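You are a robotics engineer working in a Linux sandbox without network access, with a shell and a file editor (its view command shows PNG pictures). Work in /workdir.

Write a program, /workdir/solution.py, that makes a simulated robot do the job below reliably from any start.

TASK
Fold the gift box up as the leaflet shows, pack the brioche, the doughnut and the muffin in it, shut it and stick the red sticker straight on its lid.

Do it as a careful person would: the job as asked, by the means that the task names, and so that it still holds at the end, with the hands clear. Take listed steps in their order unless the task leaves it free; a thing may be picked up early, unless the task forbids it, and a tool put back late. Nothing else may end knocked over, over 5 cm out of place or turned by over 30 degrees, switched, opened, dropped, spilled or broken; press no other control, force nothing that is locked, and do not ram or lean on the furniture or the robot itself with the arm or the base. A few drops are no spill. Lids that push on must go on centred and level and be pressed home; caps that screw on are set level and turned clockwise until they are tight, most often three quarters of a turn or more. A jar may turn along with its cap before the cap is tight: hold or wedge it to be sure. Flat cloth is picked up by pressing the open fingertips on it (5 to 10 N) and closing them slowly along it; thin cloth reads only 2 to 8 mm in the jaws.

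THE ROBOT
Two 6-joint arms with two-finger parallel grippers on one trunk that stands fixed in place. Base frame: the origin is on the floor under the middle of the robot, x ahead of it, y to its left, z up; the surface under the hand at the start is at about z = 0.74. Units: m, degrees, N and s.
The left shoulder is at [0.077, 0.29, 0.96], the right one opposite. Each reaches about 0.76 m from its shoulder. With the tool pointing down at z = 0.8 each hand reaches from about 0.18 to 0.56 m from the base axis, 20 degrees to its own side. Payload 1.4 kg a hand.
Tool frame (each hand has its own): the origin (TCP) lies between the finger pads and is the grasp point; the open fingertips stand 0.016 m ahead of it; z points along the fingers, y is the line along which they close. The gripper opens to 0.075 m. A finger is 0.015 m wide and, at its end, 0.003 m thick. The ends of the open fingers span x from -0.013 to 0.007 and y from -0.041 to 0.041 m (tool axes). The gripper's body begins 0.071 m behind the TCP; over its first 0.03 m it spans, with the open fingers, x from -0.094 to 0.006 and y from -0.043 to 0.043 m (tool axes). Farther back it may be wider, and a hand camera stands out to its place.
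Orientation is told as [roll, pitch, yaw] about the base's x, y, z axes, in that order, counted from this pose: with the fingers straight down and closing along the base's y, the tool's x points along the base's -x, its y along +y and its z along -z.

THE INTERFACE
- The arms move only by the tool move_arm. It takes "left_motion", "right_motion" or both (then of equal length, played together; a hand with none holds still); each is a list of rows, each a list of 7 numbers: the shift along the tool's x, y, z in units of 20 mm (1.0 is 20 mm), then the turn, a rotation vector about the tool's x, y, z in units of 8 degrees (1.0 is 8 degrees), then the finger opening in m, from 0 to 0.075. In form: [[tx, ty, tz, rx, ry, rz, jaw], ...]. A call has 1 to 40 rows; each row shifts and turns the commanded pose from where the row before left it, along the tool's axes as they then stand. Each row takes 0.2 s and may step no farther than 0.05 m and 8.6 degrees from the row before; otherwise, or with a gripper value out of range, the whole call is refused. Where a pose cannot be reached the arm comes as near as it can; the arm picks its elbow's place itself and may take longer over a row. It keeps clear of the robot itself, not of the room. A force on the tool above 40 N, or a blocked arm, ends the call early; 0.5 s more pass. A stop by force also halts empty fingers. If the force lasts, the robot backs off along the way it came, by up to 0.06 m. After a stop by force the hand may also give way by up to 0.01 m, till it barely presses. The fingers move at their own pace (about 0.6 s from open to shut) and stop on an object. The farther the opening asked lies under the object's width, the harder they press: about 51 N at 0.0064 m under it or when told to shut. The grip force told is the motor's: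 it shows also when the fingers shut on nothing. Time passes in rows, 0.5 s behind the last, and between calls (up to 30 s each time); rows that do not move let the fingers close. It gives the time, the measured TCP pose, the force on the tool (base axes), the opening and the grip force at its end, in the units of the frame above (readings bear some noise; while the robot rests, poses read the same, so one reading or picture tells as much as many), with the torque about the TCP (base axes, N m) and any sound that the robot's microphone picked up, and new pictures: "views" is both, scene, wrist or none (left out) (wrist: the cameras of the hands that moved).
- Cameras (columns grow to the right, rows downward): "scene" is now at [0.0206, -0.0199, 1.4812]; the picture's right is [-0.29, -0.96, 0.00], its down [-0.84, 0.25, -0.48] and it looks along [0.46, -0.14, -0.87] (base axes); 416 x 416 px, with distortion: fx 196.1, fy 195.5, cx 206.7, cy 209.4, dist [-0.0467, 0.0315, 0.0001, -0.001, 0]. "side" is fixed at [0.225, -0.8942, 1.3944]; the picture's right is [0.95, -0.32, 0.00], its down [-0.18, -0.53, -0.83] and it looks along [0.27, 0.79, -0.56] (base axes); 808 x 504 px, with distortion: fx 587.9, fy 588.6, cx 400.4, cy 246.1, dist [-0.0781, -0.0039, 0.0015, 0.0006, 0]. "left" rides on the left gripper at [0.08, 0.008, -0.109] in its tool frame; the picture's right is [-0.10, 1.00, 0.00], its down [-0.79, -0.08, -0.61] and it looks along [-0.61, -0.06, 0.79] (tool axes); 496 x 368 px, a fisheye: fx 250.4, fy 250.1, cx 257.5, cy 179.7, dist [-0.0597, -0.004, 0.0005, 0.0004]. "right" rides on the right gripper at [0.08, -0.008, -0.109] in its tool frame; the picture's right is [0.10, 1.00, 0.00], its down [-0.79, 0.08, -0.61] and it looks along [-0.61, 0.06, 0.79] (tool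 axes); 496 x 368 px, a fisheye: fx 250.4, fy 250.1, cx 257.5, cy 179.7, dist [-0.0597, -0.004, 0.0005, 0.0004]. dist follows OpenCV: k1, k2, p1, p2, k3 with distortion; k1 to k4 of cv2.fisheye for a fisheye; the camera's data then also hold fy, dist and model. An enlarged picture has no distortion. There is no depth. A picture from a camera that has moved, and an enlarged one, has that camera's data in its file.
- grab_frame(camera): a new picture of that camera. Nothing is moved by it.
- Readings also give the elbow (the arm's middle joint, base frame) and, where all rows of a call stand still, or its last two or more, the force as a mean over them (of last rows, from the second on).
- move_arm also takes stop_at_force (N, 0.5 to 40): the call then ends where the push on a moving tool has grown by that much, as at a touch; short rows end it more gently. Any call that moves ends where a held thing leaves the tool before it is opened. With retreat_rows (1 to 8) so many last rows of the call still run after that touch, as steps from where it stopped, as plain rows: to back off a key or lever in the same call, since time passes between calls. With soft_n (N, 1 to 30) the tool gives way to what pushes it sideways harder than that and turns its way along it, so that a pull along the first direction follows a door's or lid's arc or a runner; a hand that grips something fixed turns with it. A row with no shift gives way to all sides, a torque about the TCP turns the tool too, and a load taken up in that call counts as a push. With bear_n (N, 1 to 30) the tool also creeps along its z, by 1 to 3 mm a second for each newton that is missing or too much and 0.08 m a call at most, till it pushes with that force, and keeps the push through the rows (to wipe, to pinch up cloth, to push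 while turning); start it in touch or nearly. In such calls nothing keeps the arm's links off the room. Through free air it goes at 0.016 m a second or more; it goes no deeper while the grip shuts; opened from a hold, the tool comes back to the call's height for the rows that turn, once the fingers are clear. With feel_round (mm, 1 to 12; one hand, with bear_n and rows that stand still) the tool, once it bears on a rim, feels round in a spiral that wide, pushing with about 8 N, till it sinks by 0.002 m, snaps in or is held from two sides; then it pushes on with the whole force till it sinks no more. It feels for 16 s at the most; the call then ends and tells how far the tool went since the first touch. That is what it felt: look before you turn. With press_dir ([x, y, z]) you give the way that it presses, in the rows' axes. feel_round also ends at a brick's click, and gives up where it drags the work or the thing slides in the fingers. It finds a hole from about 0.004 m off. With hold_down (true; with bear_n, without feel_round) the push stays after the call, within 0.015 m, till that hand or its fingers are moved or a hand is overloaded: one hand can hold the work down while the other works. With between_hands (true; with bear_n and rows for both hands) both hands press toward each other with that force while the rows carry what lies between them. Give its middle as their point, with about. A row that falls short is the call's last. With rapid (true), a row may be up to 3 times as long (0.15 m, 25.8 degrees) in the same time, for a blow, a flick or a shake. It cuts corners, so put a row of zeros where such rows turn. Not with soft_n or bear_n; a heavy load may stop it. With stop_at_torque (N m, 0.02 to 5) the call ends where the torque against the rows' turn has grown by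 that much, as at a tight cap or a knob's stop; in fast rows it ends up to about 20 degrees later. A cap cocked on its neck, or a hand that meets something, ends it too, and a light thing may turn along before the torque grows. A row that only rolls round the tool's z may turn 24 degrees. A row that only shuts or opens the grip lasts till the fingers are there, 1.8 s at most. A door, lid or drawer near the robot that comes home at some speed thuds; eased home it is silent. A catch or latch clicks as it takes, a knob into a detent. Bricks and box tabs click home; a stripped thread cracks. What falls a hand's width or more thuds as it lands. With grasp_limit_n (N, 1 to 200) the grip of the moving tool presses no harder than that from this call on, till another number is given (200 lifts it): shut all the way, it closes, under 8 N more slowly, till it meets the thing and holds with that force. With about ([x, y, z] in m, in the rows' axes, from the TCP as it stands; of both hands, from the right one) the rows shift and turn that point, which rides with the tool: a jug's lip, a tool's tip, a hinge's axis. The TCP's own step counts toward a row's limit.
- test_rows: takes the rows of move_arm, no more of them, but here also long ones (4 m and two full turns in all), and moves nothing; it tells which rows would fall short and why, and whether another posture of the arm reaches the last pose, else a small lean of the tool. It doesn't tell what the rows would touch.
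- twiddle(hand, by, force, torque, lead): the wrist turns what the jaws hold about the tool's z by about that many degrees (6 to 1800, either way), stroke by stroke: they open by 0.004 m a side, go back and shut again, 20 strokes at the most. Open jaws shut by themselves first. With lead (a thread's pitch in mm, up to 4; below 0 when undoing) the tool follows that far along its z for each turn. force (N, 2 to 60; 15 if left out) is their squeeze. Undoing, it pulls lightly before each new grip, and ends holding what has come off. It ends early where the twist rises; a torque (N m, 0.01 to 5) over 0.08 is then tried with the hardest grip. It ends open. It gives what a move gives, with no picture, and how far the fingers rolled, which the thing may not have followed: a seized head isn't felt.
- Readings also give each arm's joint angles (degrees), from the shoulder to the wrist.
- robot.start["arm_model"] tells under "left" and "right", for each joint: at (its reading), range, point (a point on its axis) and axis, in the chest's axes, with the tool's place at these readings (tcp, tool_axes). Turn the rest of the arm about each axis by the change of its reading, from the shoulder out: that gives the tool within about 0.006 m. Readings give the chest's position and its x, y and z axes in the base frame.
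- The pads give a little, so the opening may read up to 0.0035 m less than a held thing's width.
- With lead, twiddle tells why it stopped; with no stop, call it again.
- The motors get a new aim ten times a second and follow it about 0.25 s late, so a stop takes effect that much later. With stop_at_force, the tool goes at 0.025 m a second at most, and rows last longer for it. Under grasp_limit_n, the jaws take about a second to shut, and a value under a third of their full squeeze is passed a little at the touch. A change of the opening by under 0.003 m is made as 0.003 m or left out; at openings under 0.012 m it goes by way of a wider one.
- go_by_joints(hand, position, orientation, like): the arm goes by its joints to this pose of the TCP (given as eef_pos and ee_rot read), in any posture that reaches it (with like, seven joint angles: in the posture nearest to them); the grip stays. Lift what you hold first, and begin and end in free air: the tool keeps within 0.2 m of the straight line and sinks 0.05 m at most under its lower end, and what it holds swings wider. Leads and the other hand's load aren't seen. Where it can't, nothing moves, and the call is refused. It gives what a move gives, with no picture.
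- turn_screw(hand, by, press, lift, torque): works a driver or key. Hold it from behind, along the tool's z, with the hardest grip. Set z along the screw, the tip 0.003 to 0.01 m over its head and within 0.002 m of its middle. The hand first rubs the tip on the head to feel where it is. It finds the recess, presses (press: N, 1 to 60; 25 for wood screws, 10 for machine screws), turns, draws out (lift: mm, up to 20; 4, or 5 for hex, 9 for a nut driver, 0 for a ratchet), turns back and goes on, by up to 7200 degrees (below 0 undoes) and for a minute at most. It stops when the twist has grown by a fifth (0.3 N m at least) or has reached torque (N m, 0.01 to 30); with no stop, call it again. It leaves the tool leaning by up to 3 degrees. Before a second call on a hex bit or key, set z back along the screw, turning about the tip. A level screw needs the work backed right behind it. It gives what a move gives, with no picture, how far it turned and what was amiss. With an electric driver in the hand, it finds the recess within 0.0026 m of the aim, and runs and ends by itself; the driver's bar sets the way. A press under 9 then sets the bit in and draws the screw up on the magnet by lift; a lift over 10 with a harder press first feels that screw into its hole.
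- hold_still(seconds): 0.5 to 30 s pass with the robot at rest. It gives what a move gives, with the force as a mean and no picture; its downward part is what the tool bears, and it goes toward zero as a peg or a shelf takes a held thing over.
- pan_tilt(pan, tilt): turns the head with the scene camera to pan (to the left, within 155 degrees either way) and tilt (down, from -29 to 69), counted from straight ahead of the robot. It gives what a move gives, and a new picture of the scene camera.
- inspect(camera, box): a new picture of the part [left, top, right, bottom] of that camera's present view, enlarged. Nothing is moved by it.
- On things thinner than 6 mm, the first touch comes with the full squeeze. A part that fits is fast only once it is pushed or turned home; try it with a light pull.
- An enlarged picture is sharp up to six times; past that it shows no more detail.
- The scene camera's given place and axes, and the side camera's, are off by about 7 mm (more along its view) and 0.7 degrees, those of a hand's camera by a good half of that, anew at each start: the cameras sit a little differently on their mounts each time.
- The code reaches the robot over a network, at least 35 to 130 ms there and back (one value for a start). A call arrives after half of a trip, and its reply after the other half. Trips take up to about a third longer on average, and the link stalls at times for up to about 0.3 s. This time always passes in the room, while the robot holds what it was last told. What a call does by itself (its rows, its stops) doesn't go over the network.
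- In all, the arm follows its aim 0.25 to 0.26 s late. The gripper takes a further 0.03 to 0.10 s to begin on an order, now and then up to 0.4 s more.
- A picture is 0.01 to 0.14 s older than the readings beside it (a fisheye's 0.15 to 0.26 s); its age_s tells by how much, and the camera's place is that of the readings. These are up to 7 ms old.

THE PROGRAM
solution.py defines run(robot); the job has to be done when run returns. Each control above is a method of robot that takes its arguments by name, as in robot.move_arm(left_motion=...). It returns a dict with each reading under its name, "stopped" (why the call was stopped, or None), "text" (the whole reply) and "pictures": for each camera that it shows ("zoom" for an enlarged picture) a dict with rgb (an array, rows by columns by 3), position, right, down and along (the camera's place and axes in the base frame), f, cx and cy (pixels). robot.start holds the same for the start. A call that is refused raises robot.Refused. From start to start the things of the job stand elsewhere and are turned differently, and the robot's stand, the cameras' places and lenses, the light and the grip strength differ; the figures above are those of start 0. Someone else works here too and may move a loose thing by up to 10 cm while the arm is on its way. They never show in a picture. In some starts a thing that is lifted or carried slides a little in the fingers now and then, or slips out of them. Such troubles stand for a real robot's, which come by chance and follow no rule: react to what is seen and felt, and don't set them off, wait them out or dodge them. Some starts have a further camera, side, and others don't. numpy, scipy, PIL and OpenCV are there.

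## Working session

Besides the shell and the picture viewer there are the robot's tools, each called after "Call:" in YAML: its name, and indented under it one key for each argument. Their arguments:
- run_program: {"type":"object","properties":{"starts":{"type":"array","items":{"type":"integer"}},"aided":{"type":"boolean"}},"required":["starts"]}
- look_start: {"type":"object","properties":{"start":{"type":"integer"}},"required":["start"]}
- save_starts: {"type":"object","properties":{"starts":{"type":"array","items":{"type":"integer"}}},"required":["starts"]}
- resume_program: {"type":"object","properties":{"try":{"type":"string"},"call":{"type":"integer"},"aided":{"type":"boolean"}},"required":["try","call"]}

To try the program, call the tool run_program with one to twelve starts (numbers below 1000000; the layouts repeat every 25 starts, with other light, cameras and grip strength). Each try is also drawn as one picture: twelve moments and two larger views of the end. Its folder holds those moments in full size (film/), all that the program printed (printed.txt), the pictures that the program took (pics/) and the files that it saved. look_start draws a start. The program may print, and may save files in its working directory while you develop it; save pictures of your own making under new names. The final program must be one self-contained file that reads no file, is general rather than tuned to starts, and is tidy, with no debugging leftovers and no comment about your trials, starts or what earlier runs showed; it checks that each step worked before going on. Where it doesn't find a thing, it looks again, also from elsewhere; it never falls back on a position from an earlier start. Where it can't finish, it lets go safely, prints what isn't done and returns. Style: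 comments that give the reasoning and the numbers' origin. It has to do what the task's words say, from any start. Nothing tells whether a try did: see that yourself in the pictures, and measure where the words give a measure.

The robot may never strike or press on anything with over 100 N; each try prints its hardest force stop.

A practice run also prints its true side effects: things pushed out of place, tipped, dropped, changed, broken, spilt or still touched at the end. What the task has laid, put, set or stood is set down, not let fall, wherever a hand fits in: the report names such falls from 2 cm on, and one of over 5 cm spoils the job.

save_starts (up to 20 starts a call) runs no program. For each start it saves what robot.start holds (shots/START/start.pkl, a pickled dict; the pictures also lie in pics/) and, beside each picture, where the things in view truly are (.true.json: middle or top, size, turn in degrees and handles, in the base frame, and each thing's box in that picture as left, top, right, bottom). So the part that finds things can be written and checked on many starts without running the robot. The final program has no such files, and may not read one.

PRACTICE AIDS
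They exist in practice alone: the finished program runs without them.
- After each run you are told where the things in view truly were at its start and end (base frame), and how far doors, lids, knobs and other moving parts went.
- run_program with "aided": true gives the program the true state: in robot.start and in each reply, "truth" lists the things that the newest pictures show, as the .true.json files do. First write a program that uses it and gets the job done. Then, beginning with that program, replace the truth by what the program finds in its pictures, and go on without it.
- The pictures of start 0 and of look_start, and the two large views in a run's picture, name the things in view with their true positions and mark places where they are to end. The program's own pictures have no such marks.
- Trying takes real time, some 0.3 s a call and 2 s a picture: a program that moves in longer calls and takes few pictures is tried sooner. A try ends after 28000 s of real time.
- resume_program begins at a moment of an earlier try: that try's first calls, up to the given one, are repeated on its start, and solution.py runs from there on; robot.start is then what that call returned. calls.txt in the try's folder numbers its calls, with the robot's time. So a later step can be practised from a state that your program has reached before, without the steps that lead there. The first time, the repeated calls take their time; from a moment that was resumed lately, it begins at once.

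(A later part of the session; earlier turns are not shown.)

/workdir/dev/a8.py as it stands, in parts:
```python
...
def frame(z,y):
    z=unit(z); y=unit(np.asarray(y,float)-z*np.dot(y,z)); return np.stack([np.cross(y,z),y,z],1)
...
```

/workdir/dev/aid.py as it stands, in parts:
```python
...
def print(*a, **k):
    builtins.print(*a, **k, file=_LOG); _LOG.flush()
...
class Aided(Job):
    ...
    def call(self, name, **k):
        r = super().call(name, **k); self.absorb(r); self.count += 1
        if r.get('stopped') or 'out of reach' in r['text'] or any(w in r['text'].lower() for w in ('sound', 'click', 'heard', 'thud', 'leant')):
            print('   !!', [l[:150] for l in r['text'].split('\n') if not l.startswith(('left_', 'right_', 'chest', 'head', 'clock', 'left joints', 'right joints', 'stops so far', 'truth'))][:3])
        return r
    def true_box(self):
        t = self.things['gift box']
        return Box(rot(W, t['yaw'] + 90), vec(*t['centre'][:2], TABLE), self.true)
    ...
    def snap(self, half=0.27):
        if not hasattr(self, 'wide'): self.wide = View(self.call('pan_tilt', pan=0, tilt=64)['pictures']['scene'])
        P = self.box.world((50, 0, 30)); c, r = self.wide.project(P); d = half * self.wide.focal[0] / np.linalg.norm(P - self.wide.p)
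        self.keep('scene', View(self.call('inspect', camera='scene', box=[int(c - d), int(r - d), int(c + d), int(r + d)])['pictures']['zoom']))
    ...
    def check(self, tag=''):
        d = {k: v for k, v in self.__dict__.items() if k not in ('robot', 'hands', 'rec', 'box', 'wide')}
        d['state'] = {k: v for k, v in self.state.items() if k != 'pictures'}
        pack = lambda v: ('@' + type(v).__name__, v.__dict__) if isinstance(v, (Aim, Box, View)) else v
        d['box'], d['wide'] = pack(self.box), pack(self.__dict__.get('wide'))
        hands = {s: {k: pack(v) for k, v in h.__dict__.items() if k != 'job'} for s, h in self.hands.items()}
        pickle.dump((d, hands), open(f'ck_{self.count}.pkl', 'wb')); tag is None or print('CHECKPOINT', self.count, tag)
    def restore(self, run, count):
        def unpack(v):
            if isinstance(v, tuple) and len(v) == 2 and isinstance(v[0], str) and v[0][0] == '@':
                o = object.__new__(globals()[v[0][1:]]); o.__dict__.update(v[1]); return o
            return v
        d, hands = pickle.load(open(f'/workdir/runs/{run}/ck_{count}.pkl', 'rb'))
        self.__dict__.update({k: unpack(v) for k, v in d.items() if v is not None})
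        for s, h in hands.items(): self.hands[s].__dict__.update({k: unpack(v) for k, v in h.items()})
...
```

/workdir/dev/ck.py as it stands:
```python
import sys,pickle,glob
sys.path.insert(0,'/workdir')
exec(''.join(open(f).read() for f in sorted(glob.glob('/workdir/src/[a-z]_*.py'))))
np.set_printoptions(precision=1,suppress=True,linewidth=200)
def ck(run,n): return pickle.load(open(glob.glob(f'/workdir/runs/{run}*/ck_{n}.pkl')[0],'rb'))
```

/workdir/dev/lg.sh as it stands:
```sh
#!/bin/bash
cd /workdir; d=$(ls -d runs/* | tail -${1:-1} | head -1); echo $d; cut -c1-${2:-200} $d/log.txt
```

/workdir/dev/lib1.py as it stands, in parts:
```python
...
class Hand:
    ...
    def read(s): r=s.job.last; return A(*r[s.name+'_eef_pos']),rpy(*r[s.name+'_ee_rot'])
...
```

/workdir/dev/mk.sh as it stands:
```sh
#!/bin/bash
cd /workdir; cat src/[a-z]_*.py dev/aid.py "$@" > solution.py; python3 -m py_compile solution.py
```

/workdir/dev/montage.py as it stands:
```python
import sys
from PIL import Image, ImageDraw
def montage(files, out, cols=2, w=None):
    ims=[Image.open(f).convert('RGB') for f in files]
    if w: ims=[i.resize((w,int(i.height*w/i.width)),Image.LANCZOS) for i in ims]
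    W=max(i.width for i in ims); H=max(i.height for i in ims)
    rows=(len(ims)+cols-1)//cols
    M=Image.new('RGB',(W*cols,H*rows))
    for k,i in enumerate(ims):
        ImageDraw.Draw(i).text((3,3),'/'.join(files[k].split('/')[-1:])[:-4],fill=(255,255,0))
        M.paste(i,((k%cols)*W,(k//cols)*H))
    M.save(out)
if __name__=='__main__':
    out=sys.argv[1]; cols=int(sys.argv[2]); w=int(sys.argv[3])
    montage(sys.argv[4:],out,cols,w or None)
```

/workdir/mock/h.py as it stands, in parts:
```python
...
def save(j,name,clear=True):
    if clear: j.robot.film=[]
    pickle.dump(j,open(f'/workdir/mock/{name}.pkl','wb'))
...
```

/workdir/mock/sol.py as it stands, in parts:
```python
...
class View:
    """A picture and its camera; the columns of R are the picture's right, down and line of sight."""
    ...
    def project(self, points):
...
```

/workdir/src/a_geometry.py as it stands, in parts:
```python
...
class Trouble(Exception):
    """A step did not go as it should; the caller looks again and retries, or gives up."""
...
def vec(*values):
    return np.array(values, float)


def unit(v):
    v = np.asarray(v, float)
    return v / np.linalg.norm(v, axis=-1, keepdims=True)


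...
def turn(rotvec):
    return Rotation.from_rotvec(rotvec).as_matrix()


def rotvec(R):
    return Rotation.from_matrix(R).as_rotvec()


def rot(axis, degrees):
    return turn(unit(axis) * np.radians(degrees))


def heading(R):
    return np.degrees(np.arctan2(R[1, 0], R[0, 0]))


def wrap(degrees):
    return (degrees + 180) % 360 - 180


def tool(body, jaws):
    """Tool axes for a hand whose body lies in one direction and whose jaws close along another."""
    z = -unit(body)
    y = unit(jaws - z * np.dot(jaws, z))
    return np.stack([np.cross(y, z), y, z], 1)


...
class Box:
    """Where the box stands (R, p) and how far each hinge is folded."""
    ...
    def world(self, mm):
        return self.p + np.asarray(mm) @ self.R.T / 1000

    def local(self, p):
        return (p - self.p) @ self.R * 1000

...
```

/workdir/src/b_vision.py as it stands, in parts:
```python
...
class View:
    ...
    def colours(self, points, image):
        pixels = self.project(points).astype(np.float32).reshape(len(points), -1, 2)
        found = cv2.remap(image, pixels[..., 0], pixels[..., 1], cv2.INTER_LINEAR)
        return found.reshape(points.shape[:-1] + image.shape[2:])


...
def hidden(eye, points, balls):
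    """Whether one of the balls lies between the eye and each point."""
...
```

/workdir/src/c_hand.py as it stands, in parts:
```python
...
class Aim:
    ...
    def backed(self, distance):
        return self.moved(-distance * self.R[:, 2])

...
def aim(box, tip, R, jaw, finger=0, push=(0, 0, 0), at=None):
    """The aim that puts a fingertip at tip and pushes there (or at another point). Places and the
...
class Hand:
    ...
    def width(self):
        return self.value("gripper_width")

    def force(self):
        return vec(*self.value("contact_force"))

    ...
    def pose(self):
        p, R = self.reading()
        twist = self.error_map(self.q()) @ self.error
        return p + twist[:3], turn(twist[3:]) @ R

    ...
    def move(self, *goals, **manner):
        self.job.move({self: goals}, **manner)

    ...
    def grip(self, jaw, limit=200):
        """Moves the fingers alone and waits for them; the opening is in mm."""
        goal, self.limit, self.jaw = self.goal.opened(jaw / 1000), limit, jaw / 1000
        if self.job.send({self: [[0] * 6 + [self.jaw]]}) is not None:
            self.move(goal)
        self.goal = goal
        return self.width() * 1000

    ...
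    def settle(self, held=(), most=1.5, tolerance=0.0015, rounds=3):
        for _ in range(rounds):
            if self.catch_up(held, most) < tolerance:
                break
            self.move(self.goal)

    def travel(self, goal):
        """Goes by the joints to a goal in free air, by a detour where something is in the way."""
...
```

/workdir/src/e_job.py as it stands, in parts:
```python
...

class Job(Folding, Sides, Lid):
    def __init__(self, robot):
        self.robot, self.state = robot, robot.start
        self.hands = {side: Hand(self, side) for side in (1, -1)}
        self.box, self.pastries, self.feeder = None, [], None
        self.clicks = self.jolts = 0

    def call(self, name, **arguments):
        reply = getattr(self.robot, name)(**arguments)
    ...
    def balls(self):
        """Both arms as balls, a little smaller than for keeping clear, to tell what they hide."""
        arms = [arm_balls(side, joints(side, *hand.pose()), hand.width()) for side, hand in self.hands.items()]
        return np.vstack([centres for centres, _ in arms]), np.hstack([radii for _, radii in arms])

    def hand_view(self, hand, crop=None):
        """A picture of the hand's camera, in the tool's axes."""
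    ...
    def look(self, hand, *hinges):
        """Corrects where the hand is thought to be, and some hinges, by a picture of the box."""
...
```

```bash
cd /workdir; cat > dev/e26.py <<'EOF'
def zoom(j, P, half=.09):
    v = View(j.side_camera); c, r = v.project(P); d = half * v.focal[0] / np.linalg.norm(P - v.p)
    j.call('inspect', camera='side', box=[int(c - d), int(r - .7 * d), int(c + d), int(r + .7 * d)])
def tab_aim(frame, u, z, jaw=0, tilt=45, lean=0, s=1):
    return aim(frame, (u, 0, z), rot(V, tilt - 90) @ rot(U, lean) @ tool(W, s * U), jaw, -s)
def experiment(j, L, R):
    j.restore('055_start18', 526)
    t = j.things['red sticker']; F = Box(rot(W, t['yaw'] + 90), vec(*t['centre']))
    def tell(tag):
        t = j.things['red sticker']; p, Rr = R.pose(); print(j.count, tag, 'err', (p - R.goal.p) * 1000, 'w', R.width() * 1000, 'F', R.force(), 'st', F.local(vec(*t['centre'])), 'inhand', (vec(*t['centre']) - p) @ Rr * 1000, {k: v for k, v in t.items() if k not in ('name', 'centre')}); j.check(None)
    at = lambda *a, **k: tab_aim(F, *a, **k)
    R.travel(at(-26, -12, 36).backed(.04)); j.hand_view(R)
    R.move(at(-26, -12, 36).backed(.012)); R.settle(); R.move(at(-26, -12, 36)); R.settle(); tell('under'); j.hand_view(R)
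    R.move(at(-21, -3, 18), at(-18.5, 6, 4), step=.004); tell('closing'); R.grip(0); tell('shut'); j.hand_view(R); zoom(j, F.p)
    R.move(at(-30, 20), step=.004); tell('pull1'); j.hand_view(R)
    R.move(at(-45, 45), at(-55, 70), step=.006); tell('pull2'); j.hand_view(R); zoom(j, R.pose()[0])
EOF
dev/mk.sh dev/e26.py
```

```text
(no output)
```

Call:
resume_program:
  try: "055_start18"
  call: 526
  aided: true

```text
start 18: the program ran to its end; ended at 848 s after 19 calls; force stops 0; side effects: none; picture: runs/057_start18/film.png
truly, at the start (base frame, m): gift box middle [0.347, -0.084, 0.741], turned -59.0 degrees; brioche middle [0.295, 0.195, 0.757]; gift box inside top [0.35, -0.082, 0.742], turned -59.0 degrees; doughnut middle [0.386, 0.196, 0.758]; muffin middle [0.475, 0.192, 0.758]; red sticker middle [0.473, -0.453, 0.815], turned -110.0 degrees; gift box left back ear middle [0.343, 0.073, 0.741], turned to 0.0 degrees (shut 90.0, open 0.0); gift box left inner wall middle [0.241, 0.09, 0.741], turned to 0.0 degrees (shut 90.0, open 0.0); gift box left wall top middle [0.256, 0.065, 0.741], turned to 0.0 degrees (shut 90.0, open 0.0); cocoa bun packet middle [0.355, -0.74, 0.819], turned -90.0 degrees; gift box left outer wall middle [0.272, 0.039, 0.741], turned to 0.0 degrees (shut 90.0, open 0.0); gift box left lid wing middle [0.417, 0.108, 0.741], turned to 0.0 degrees (shut 90.0, open 0.0); label feeder middle [0.518, -0.469, 0.777], turned -110.0 degrees; sugared bun packet middle [0.445, -0.74, 0.819], turned -85.0 degrees; gift box left front ear middle [0.209, -0.009, 0.741], turned to -0.0 degrees (shut 90.0, open 0.0); gift box back wall middle [0.415, -0.043, 0.741], turned to -0.0 degrees (shut 90.0, open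 0.0)
truly, at the end (base frame, m): red sticker middle [0.473, -0.453, 0.815], turned -110.0 degrees; label feeder middle [0.518, -0.469, 0.777], turned -110.0 degrees; gift box right wall top middle [0.319, -0.222, 0.797], turned to 85.2 degrees (shut 90.0, open 0.0); gift box right outer wall middle [0.319, -0.225, 0.769], turned to 89.5 degrees (shut 90.0, open 0.0); gift box right inner wall middle [0.32, -0.22, 0.77], turned to 94.0 degrees (shut 90.0, open 0.0); sugared bun packet middle [0.445, -0.74, 0.819], turned -85.0 degrees; gift box back wall middle [0.399, -0.126, 0.769], turned to 91.3 degrees (shut 90.0, open 0.0); gift box lid middle [0.35, -0.113, 0.795], turned to 91.0 degrees (shut 90.0, open 0.0); golden bun packet middle [0.535, -0.74, 0.819], turned -87.0 degrees; gift box tuck flap middle [0.301, -0.099, 0.768], turned to 88.5 degrees (shut 90.0, open 0.0); gift box front wall middle [0.299, -0.099, 0.769], turned to 89.1 degrees (shut 90.0, open 0.0); gift box left wall top middle [0.38, -0.003, 0.797], turned to 88.1 degrees (shut 90.0, open 0.0); gift box left outer wall middle [0.381, -0.001, 0.769], turned to 89.6 degrees (shut 90.0, open 0.0); gift box left inner wall middle [0.379, -0.006, 0.77], turned to 92.0 degrees (shut 90.0, open 0.0)
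truly, parts that move: gift box left back ear turns from 90 (shut) to 0 (open) degrees: 0 at the start, 0 to 0 on the way, 0 at the end; gift box left inner wall turns from 90 (shut) to 0 (open) degrees: 0 at the start, 0 to 92 on the way, 92 at the end; gift box left wall top turns from 90 (shut) to 0 (open) degrees: 0 at the start, 0 to 88.1 on the way, 88.1 at the end; gift box left outer wall turns from 90 (shut) to 0 (open) degrees: 0 at the start, 0 to 89.6 on the way, 89.6 at the end; gift box left lid wing turns from 90 (shut) to 0 (open) degrees: 0 at the start, 0 to 0 on the way, 0 at the end; gift box left front ear turns from 90 (shut) to 0 (open) degrees: -0 at the start, -0 to -0 on the way, -0 at the end; gift box back wall turns from 90 (shut) to 0 (open) degrees: -0 at the start, -0 to 91.3 on the way, 91.3 at the end; gift box right wall top turns from 90 (shut) to 0 (open) degrees: 85.2 at the start, 85.2 to 85.2 on the way, 85.2 at the end
```

```bash
cd /workdir; dev/lg.sh 1 400; python3 dev/montage.py dev/m.png 3 520 runs/057_start18/pics/*.png
```

```text
runs/057_start18
535 under err [ 0.6 -0.1 -0.1] w 36.2 F [ 0.  -1.   0.6] st [ 5.4 -0.2 -9. ] inhand [ 0.8  6.  35.6] {'size': [0.06, 0.07, 0.0], 'yaw': -110.0, 'tilt': 0, 'foot_top_z': [0.796, 0.816]}
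537 closing err [ 1.1 -0.4  0.3] w 3.2 F [ 1.5 -0.9 -1.7] st [0. 0. 0.] inhand [ 1.1  5.5 32.7] {'size': [0.06, 0.07, 0.0], 'yaw': -110.0, 'tilt': 0, 'foot_top_z': [0.815, 0.816]}
538 shut err [ 0.8  0.5 -0.1] w 0.0 F [ 0.4 -0.4 -1. ] st [0. 0. 0.] inhand [ 0.3  6.3 32.9] {'size': [0.06, 0.07, 0.0], 'yaw': -110.0, 'tilt': 0, 'foot_top_z': [0.815, 0.816]}
541 pull1 err [2.3 0.4 0.4] w 0.0 F [ 1.5  0.7 -1. ] st [0. 0. 0.] inhand [ 0.   4.9 50.2] {'size': [0.06, 0.07, 0.0], 'yaw': -110.0, 'tilt': 0, 'foot_top_z': [0.815, 0.816]}
543 pull2 err [ 1.9  1.7 -0.4] w 0.0 F [0.4 0.4 0.7] st [0. 0. 0.] inhand [ -0.7 -11.9 103.2] {'size': [0.06, 0.07, 0.0], 'yaw': -110.0, 'tilt': 0, 'foot_top_z': [0.815, 0.816]}
```

View /workdir/dev/m.png

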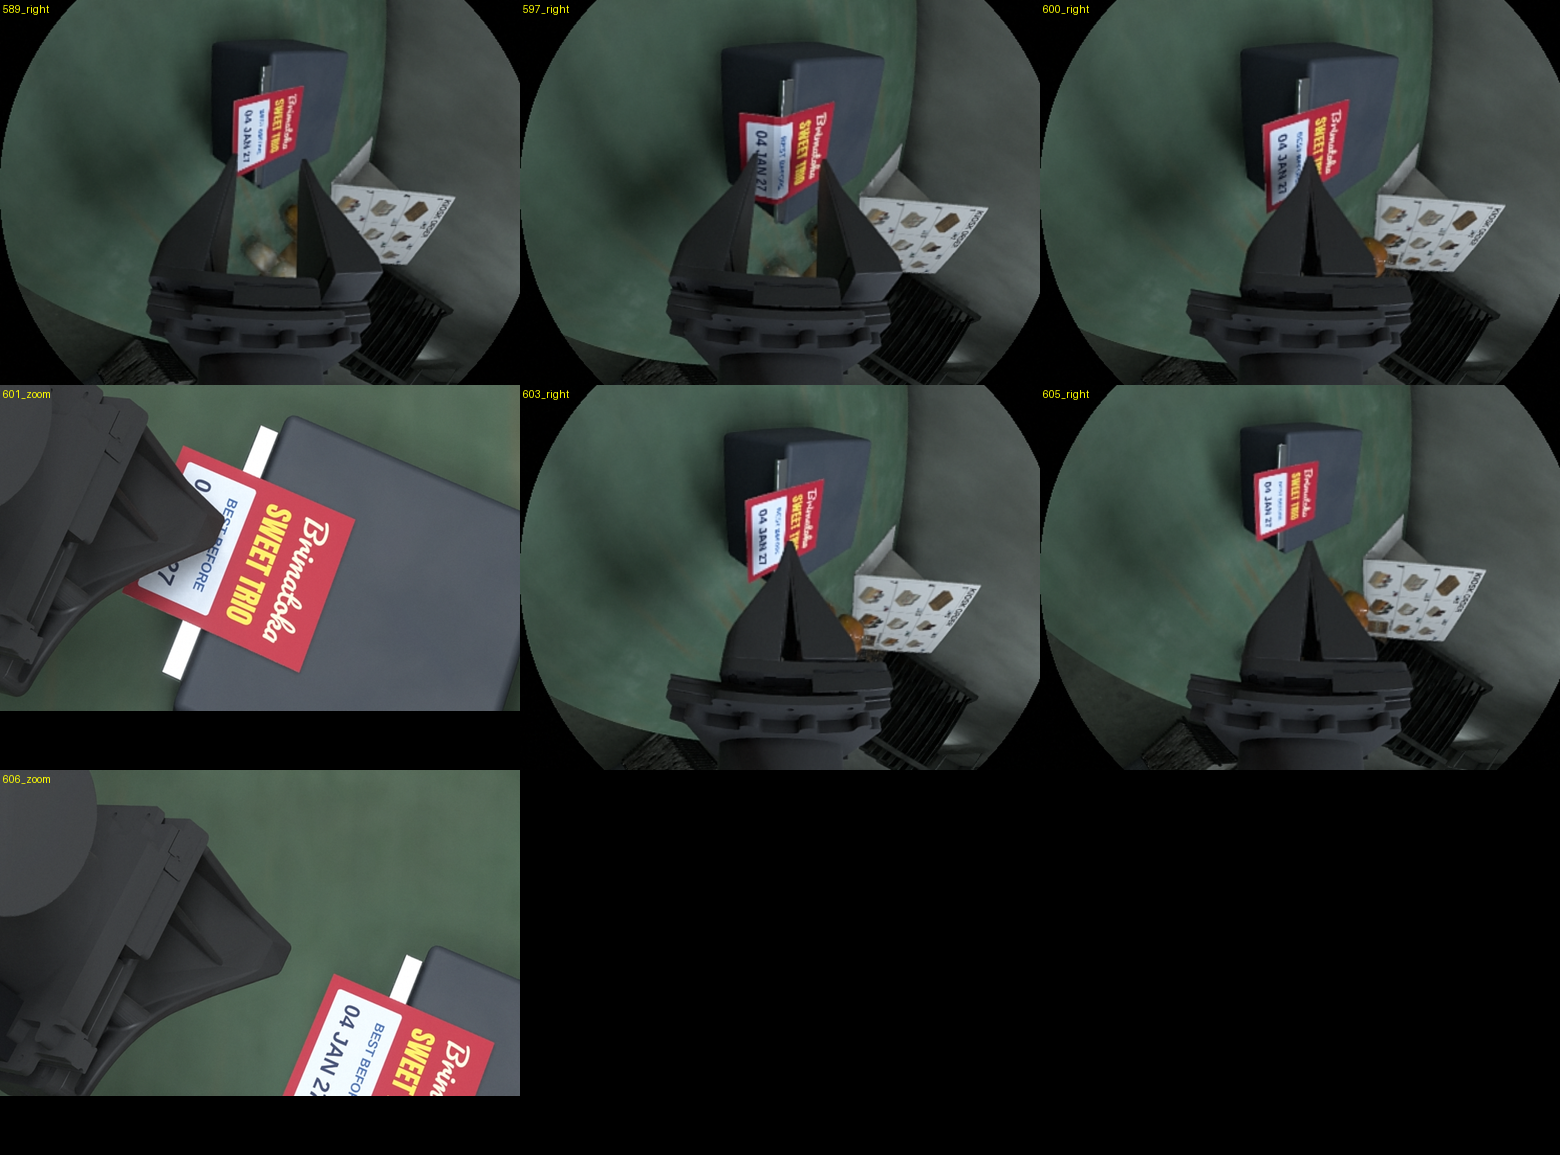

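```bash
cd /workdir; cat >> src/b_vision.py <<'EOF'


def redness(rgb):
    """About 0.6 on the sticker, 0.2 to 0.35 on the pink card, and 0 on whatever is white or grey."""
    r, g, b = np.moveaxis(rgb.astype(np.float32), -1, 0)
    return (r - np.maximum(g, b)) / (r + 15)


def sticker_outline():
    """Points every 2.5 mm round the sticker, 70 by 60 mm, and the direction of the edge at each."""
    corners = np.array([(-35, -30, 0), (35, -30, 0), (35, 30, 0), (-35, 30, 0)], float)
    rows = [(a + (b - a) * k, unit(b - a)) for a, b in zip(corners, np.roll(corners, -1, 0))
            for k in np.linspace(0.06, 0.94, 24)]
    return [np.array(column) for column in zip(*rows)]


def fit_sticker(view, frame, balls, shift, degrees):
    """Fits the flat sticker to a picture, given how far it may be shifted and turned about each of
    its axes. Returns its frame, and the share of its edges in view that were found in place."""
    at, along = sticker_outline()
    red = cv2.GaussianBlur(redness(view.rgb), (0, 0), 0.7)
    prior = np.diag(1 / np.r_[np.multiply(shift, np.ones(3)), np.radians(degrees) * np.ones(3)]**2)
    x, fitted = np.zeros(6), frame
    for reach in (0.016, 0.01, 0.006, 0.003):
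        points = fitted.world(at)
        across = unit(np.cross(points - view.p, along @ fitted.R.T))
        across *= np.sign(np.sum(across * (points - fitted.p), 1))[:, None]
        offsets = np.arange(-reach - 0.001, reach + 0.0011, 0.00025)
        line = view.colours(points[:, None] + offsets[:, None] * across[:, None], red)
        drop = np.where(line[:, :-8] > 0.38, np.maximum(line[:, :-8] - line[:, 8:] - 0.08, 0), 0)
        # The print makes edges too, so the outermost one counts.
        last = drop.shape[1] - 1 - np.argmax(drop[:, ::-1] > 0.03, 1)
        drop *= np.abs(np.arange(drop.shape[1]) - last[:, None] + 4) <= 5
        seen = ~hidden(view.p, points, balls)
        found = seen & (drop.max(1) > 0.03)
        if found.sum() < 15:
            return frame, 0
        target = points + across * (drop @ offsets[4:-4] / (drop.sum(1) + 1e-9))[:, None]
        for _ in range(5):
            points = fitted.world(at)
            miss = np.sum((points - target) * across, 1)
            J = np.hstack([across @ frame.R, np.cross(points - fitted.p, across) @ frame.R])
            weight = found / (1 + (miss / (reach / 4))**2) / 0.001**2
            x -= np.linalg.solve(prior + J.T @ (J * weight[:, None]), J.T @ (weight * miss) + prior @ x)
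            fitted = Box(frame.R @ turn(x[3:]), frame.p + frame.R @ x[:3])
    return fitted, np.mean((found & (np.abs(miss) < 0.001))[seen])
EOF
cat > dev/t3.py <<'EOF'
exec(open('/workdir/dev/ck.py').read())
import json
from PIL import Image
d,h=ck('057',535); st=d['things']['red sticker']
F=Box(rot(W,-20),vec(.473,-.453,.815))
def load(f):
    j=json.load(open(f[:-4]+'.json')); j['rgb']=np.array(Image.open(f).convert('RGB')); return View(j)
ims=[]
for f in ('057_start18/pics/589_right','057_start18/pics/603_right','057_start18/pics/605_right','056_start18/pics/587_zoom'):
    v=load(f'/workdir/runs/{f}.png')
    G,share=fit_sticker(v,F,(np.zeros((1,3)),np.zeros(1)),.01,3)
    print(f,F.local(G.p),np.degrees(rotvec(F.R.T@G.R)),round(share,2))
    im=v.rgb.copy()
    for fr,c in((F,(0,0,255)),(G,(0,255,0))):
        for p in v.project(fr.world(sticker_outline()[0])): cv2.circle(im,tuple(np.round(p).astype(int)),0,c,-1)
    Image.fromarray(im).save(f'/tmp/s{len(ims)}.png'); ims.append(f'/tmp/s{len(ims)}.png')
EOF
python3 dev/t3.py; python3 dev/montage.py dev/m.png 2 700 /tmp/s[0-3].png
```

```text
057_start18/pics/589_right [ 1.  -3.5 -7.9] [-1.9  1.8  0.5] 0.89
057_start18/pics/603_right [ 1.9 -2.6 -7.5] [-2.1  1.4  0.5] 0.92
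057_start18/pics/605_right [ 0.3 -4.  -7.9] [-1.8  1.4  0.6] 1.0
056_start18/pics/587_zoom [-5.9 -7.1  6.2] [0.2 0.4 0.4] 1.0
```

View /workdir/dev/m.png

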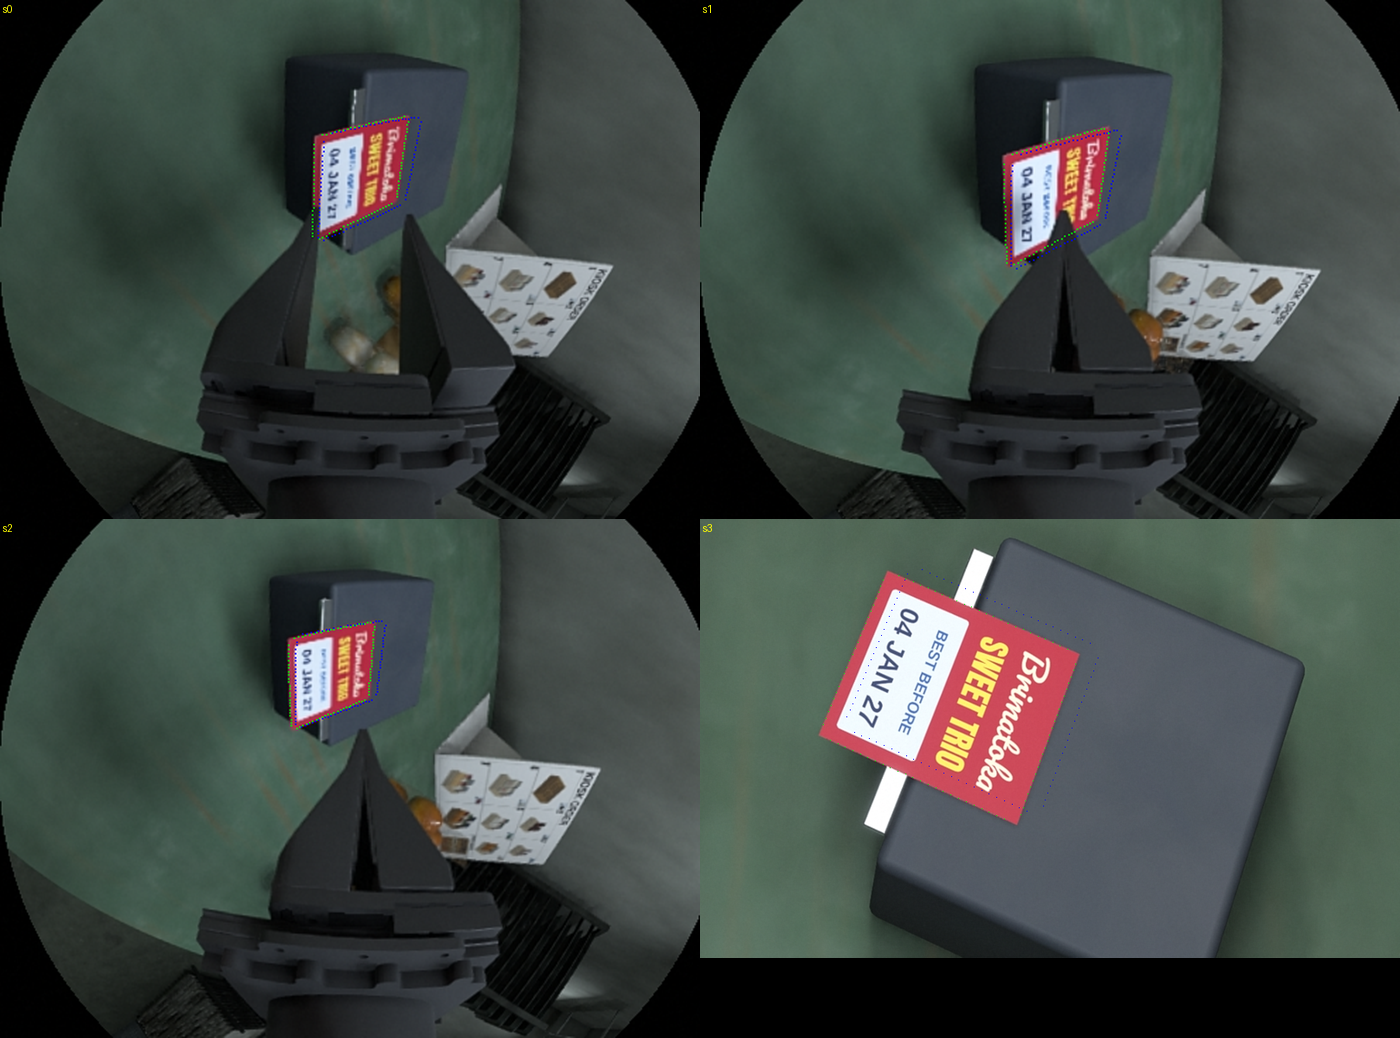

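```bash
cd /workdir; cat > src/d_vignette.py <<'EOF'


def tab_aim(frame, hold, u, z, jaw=0, finger=1, push=(0, 0, 0)):
    """The lower fingertip near the sticker's end. The jaws slope by 45 degrees, since the arm cannot
    come in flatter at every feeder; hold tells the camera's side and how the hand leans sideways."""
    side, lean = hold
    return aim(frame, (u, 0, z), rot(V, -45) @ rot(U, lean) @ tool(W, side * U), jaw, -side * finger, push)


def dab_aim(box, side, u, v, z=0, force=0, lean=35):
    """Shut fingers on the shut lid."""
    return aim(box, (u, v, 57.5 + z), across(side, lean), 0, 0, -force * W)


class Sticker:
    def spot_sticker(self, hand, frame, shift=0.01, degrees=3):
        """The sticker's frame as the hand's camera sees it."""
        view = self.hand_view(hand).move(*hand.mount).move(*hand.pose()[::-1])
        seen, share = fit_sticker(view, frame, self.balls(), shift, degrees)
        print("sticker", frame.local(seen.p), np.degrees(rotvec(frame.R.T @ seen.R)), share)
        if share < 0.5:
            raise Trouble(f"the {hand.name} camera does not find the sticker")
        return seen

    def take_sticker(self, hand, frame, hold):
        at = lambda *args: tab_aim(frame, hold, *args)
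        hand.travel(at(-34, -12, 36).backed(0.04))
        frame = self.spot_sticker(hand, frame)
        hand.move(at(-36, -12, 36).backed(0.01))
        hand.settle()
        frame = self.spot_sticker(hand, frame, 0.004, 1.5)
        hand.move(at(-36, -12, 36), at(-26, -12, 36), step=0.01)
        hand.settle()
        self.tell("under")
        hand.move(at(-21, -3, 18), at(-18.5, 5, 4), step=0.004)
        hand.grip(0)
        self.tell("shut")
        hand.move(at(-24, 20), step=0.004)
        self.tell("peel")
        hand.move(at(-25, 50), at(-40, 80), step=0.008)
        self.tell("off")
EOF
sed -i 's/class Job(Folding, Sides, Lid):/class Job(Folding, Sides, Lid, Sticker):/' src/e_job.py
cat >> dev/aid.py <<'EOF'
def _zoom(j, P, half=.09):
    v = View(j.side_camera); c, r = v.project(P); d = half * v.focal[0] / np.linalg.norm(P - v.p)
    j.call('inspect', camera='side', box=[int(c - d), int(r - .7 * d), int(c + d), int(r + .7 * d)])
def _tell(j, tag, pic=True):
    R = j.hands[-1]; t = j.things['red sticker']; p, Rr = R.pose(); B = j.true_box()
    print(j.count, tag, 'err', (p - R.goal.p) * 1000, 'w %.1f' % (R.width() * 1000), 'F', R.force(), 'inhand', (vec(*t['centre']) - p) @ Rr * 1000, 'onbox', B.local(vec(*t['centre'])), 'yaw', wrap(t['yaw'] + 90 - heading(B.R)), 'tilt', t['tilt'], t['foot_top_z'], 'box', j.box.local(B.p), 'lid', j.true.get('lid')); j.check(None)
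    if pic: j.hand_view(R)
Aided.zoom, Aided.tell = _zoom, _tell
EOF
cat > dev/e26.py <<'EOF'
def experiment(j, L, R):
    j.restore('055_start18', 526)
    t = j.things['red sticker']; F = Box(rot(W, t['yaw'] + 90), vec(*t['centre']))
    j.take_sticker(R, F, (1, 0)); j.zoom(R.pose()[0])
    lid = Box(j.box.R, j.box.world((0, 0, 57.5)))
    R.travel(tab_aim(lid, (1, 0), -4.6, 55)); j.look(R); R.move(tab_aim(lid, (1, 0), -4.6, 50)); R.settle(); j.tell('over'); j.zoom(lid.p, .13)
    L.travel(dab_aim(j.box, 1, 22, 50, 25)); j.look(L); j.snap(.15); j.tell('left', False)
EOF
dev/mk.sh dev/e26.py
```

```text
(no output)
```

Call:
resume_program:
  try: "055_start18"
  call: 526
  aided: true

```text
start 18: the program ran to its end; ended at 847 s after 18 calls; force stops 0; side effects: gift sticker is still touched; picture: runs/058_start18/film.png
truly, at the start (base frame, m): gift box middle [0.347, -0.084, 0.741], turned -59.0 degrees; brioche middle [0.295, 0.195, 0.757]; gift box inside top [0.35, -0.082, 0.742], turned -59.0 degrees; doughnut middle [0.386, 0.196, 0.758]; muffin middle [0.475, 0.192, 0.758]; red sticker middle [0.473, -0.453, 0.815], turned -110.0 degrees; gift box left back ear middle [0.343, 0.073, 0.741], turned to 0.0 degrees (shut 90.0, open 0.0); gift box left inner wall middle [0.241, 0.09, 0.741], turned to 0.0 degrees (shut 90.0, open 0.0); gift box left wall top middle [0.256, 0.065, 0.741], turned to 0.0 degrees (shut 90.0, open 0.0); cocoa bun packet middle [0.355, -0.74, 0.819], turned -90.0 degrees; gift box left outer wall middle [0.272, 0.039, 0.741], turned to 0.0 degrees (shut 90.0, open 0.0); gift box left lid wing middle [0.417, 0.108, 0.741], turned to 0.0 degrees (shut 90.0, open 0.0); label feeder middle [0.518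, -0.469, 0.777], turned -110.0 degrees; sugared bun packet middle [0.445, -0.74, 0.819], turned -85.0 degrees; gift box left front ear middle [0.209, -0.009, 0.741], turned to -0.0 degrees (shut 90.0, open 0.0); gift box back wall middle [0.415, -0.043, 0.741], turned to -0.0 degrees (shut 90.0, open 0.0)
truly, at the end (base frame, m): red sticker middle [0.447, -0.441, 0.886], turned -110.0 degrees; label feeder middle [0.518, -0.469, 0.777], turned -110.0 degrees; gift box right wall top middle [0.319, -0.222, 0.797], turned to 85.2 degrees (shut 90.0, open 0.0); gift box right outer wall middle [0.319, -0.225, 0.769], turned to 89.5 degrees (shut 90.0, open 0.0); gift box right inner wall middle [0.32, -0.22, 0.77], turned to 94.0 degrees (shut 90.0, open 0.0); sugared bun packet middle [0.445, -0.74, 0.819], turned -85.0 degrees; cocoa bun packet middle [0.355, -0.74, 0.819], turned -90.0 degrees; gift box back wall middle [0.399, -0.126, 0.769], turned to 91.3 degrees (shut 90.0, open 0.0); golden bun packet middle [0.535, -0.74, 0.819], turned -87.0 degrees; gift box lid middle [0.35, -0.113, 0.795], turned to 91.0 degrees (shut 90.0, open 0.0); gift box tuck flap middle [0.301, -0.099, 0.768], turned to 88.5 degrees (shut 90.0, open 0.0); gift box front wall middle [0.299, -0.099, 0.769], turned to 89.1 degrees (shut 90.0, open 0.0); gift box left wall top middle [0.38, -0.003, 0.797], turned to 88.1 degrees (shut 90.0, open 0.0); gift box left outer wall middle [0.381, -0.001, 0.769], turned to 89.6 degrees (shut 90.0, open 0.0); gift box left inner wall middle [0.379, -0.006, 0.77], turned to 92.0 degrees (shut 90.0, open 0.0)
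truly, parts that move: gift box left back ear turns from 90 (shut) to 0 (open) degrees: 0 at the start, 0 to 0 on the way, 0 at the end; gift box left inner wall turns from 90 (shut) to 0 (open) degrees: 0 at the start, 0 to 92 on the way, 92 at the end; gift box left wall top turns from 90 (shut) to 0 (open) degrees: 0 at the start, 0 to 88.1 on the way, 88.1 at the end; gift box left outer wall turns from 90 (shut) to 0 (open) degrees: 0 at the start, 0 to 89.6 on the way, 89.6 at the end; gift box left lid wing turns from 90 (shut) to 0 (open) degrees: 0 at the start, 0 to 0 on the way, 0 at the end; gift box left front ear turns from 90 (shut) to 0 (open) degrees: -0 at the start, -0 to -0 on the way, -0 at the end; gift box back wall turns from 90 (shut) to 0 (open) degrees: -0 at the start, -0 to 91.3 on the way, 91.3 at the end; gift box right wall top turns from 90 (shut) to 0 (open) degrees: 85.2 at the start, 85.2 to 85.2 on the way, 85.2 at the end
```

```bash
cd /workdir; dev/lg.sh 1 400; python3 dev/montage.py dev/m.png 4 420 runs/058_start18/pics/*.png
```

```text
runs/058_start18
sticker [-6.1 -4.6 -2.8] [-0.4  0.7  1.4] 1.0
sticker [0.3 0.9 0.1] [-0.4 -0.1  0.1] 1.0
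535 under err [0.7 0.3 0.9] w 36.2 F [ 0.9 -0.1  0.2] inhand [ 3.8 13.9 28.3] onbox [ 206.8 -296.6   75. ] yaw -5.0 tilt 0 [0.815, 0.816] box [0. 0. 0.] lid 91.0
538 shut err [1.3 1.4 1.7] w 0.2 F [ 1.1 -1.3  1. ] inhand [ 2.9 20.8 29.1] onbox [ 208.7 -296.1   86. ] yaw -5.0 tilt 15 [0.815, 0.838] box [0. 0. 0.] lid 91.0
540 peel err [ 3.1 -0.   3.2] w 0.2 F [ 0.1 -0.7 -0.7] inhand [ 4.4 13.4 32.1] onbox [ 201.2 -295.    94. ] yaw -5.0 tilt 31 [0.815, 0.853] box [0. 0. 0.] lid 91.0
542 off err [2.  2.5 2. ] w 0.2 F [ 0.1 -0.3 -0.2] inhand [ 3.4  4.7 33.1] onbox [ 178.6 -291.7  146. ] yaw -5.0 tilt 48 [0.86, 0.912] box [0. 0. 0.] lid 91.0
ds[1], j.hands[-1])
         ~~~~~~~~~~^^^^^^^^^^^^^^^^^^^^^^^^^^^^
  File "solution.py", line 1557, in experiment
    R.travel(tab_aim(lid, (1, 0), -4.6, 55)); j.look(R); R.move(tab_aim(lid, (1, 0), -4.6, 50)); R.settle(); j.tell('over'); j.zoom(lid.p, .13)
    ~~~~~~~~^^^^^^^^^^^^^^^^^^^^^^^^^^^^^^^^
  File "solution.py", line 646, in travel
    raise Trouble(f"the {self.name} hand cannot reach")
<run_path>.Trouble: the right hand cannot reach

#544 847 X  box[0. 0. 1.] 0 t0 front=89 back=91 lid=91 tuck=88 feL=90 beL=90 innerL=92 outerL=90 topL=88 wingL=95 feR=90 beR=90 innerR=94 outerR=90 topR=85 wingR=96 tab[111.2   0.2] tab[-110.3    0.5]
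```

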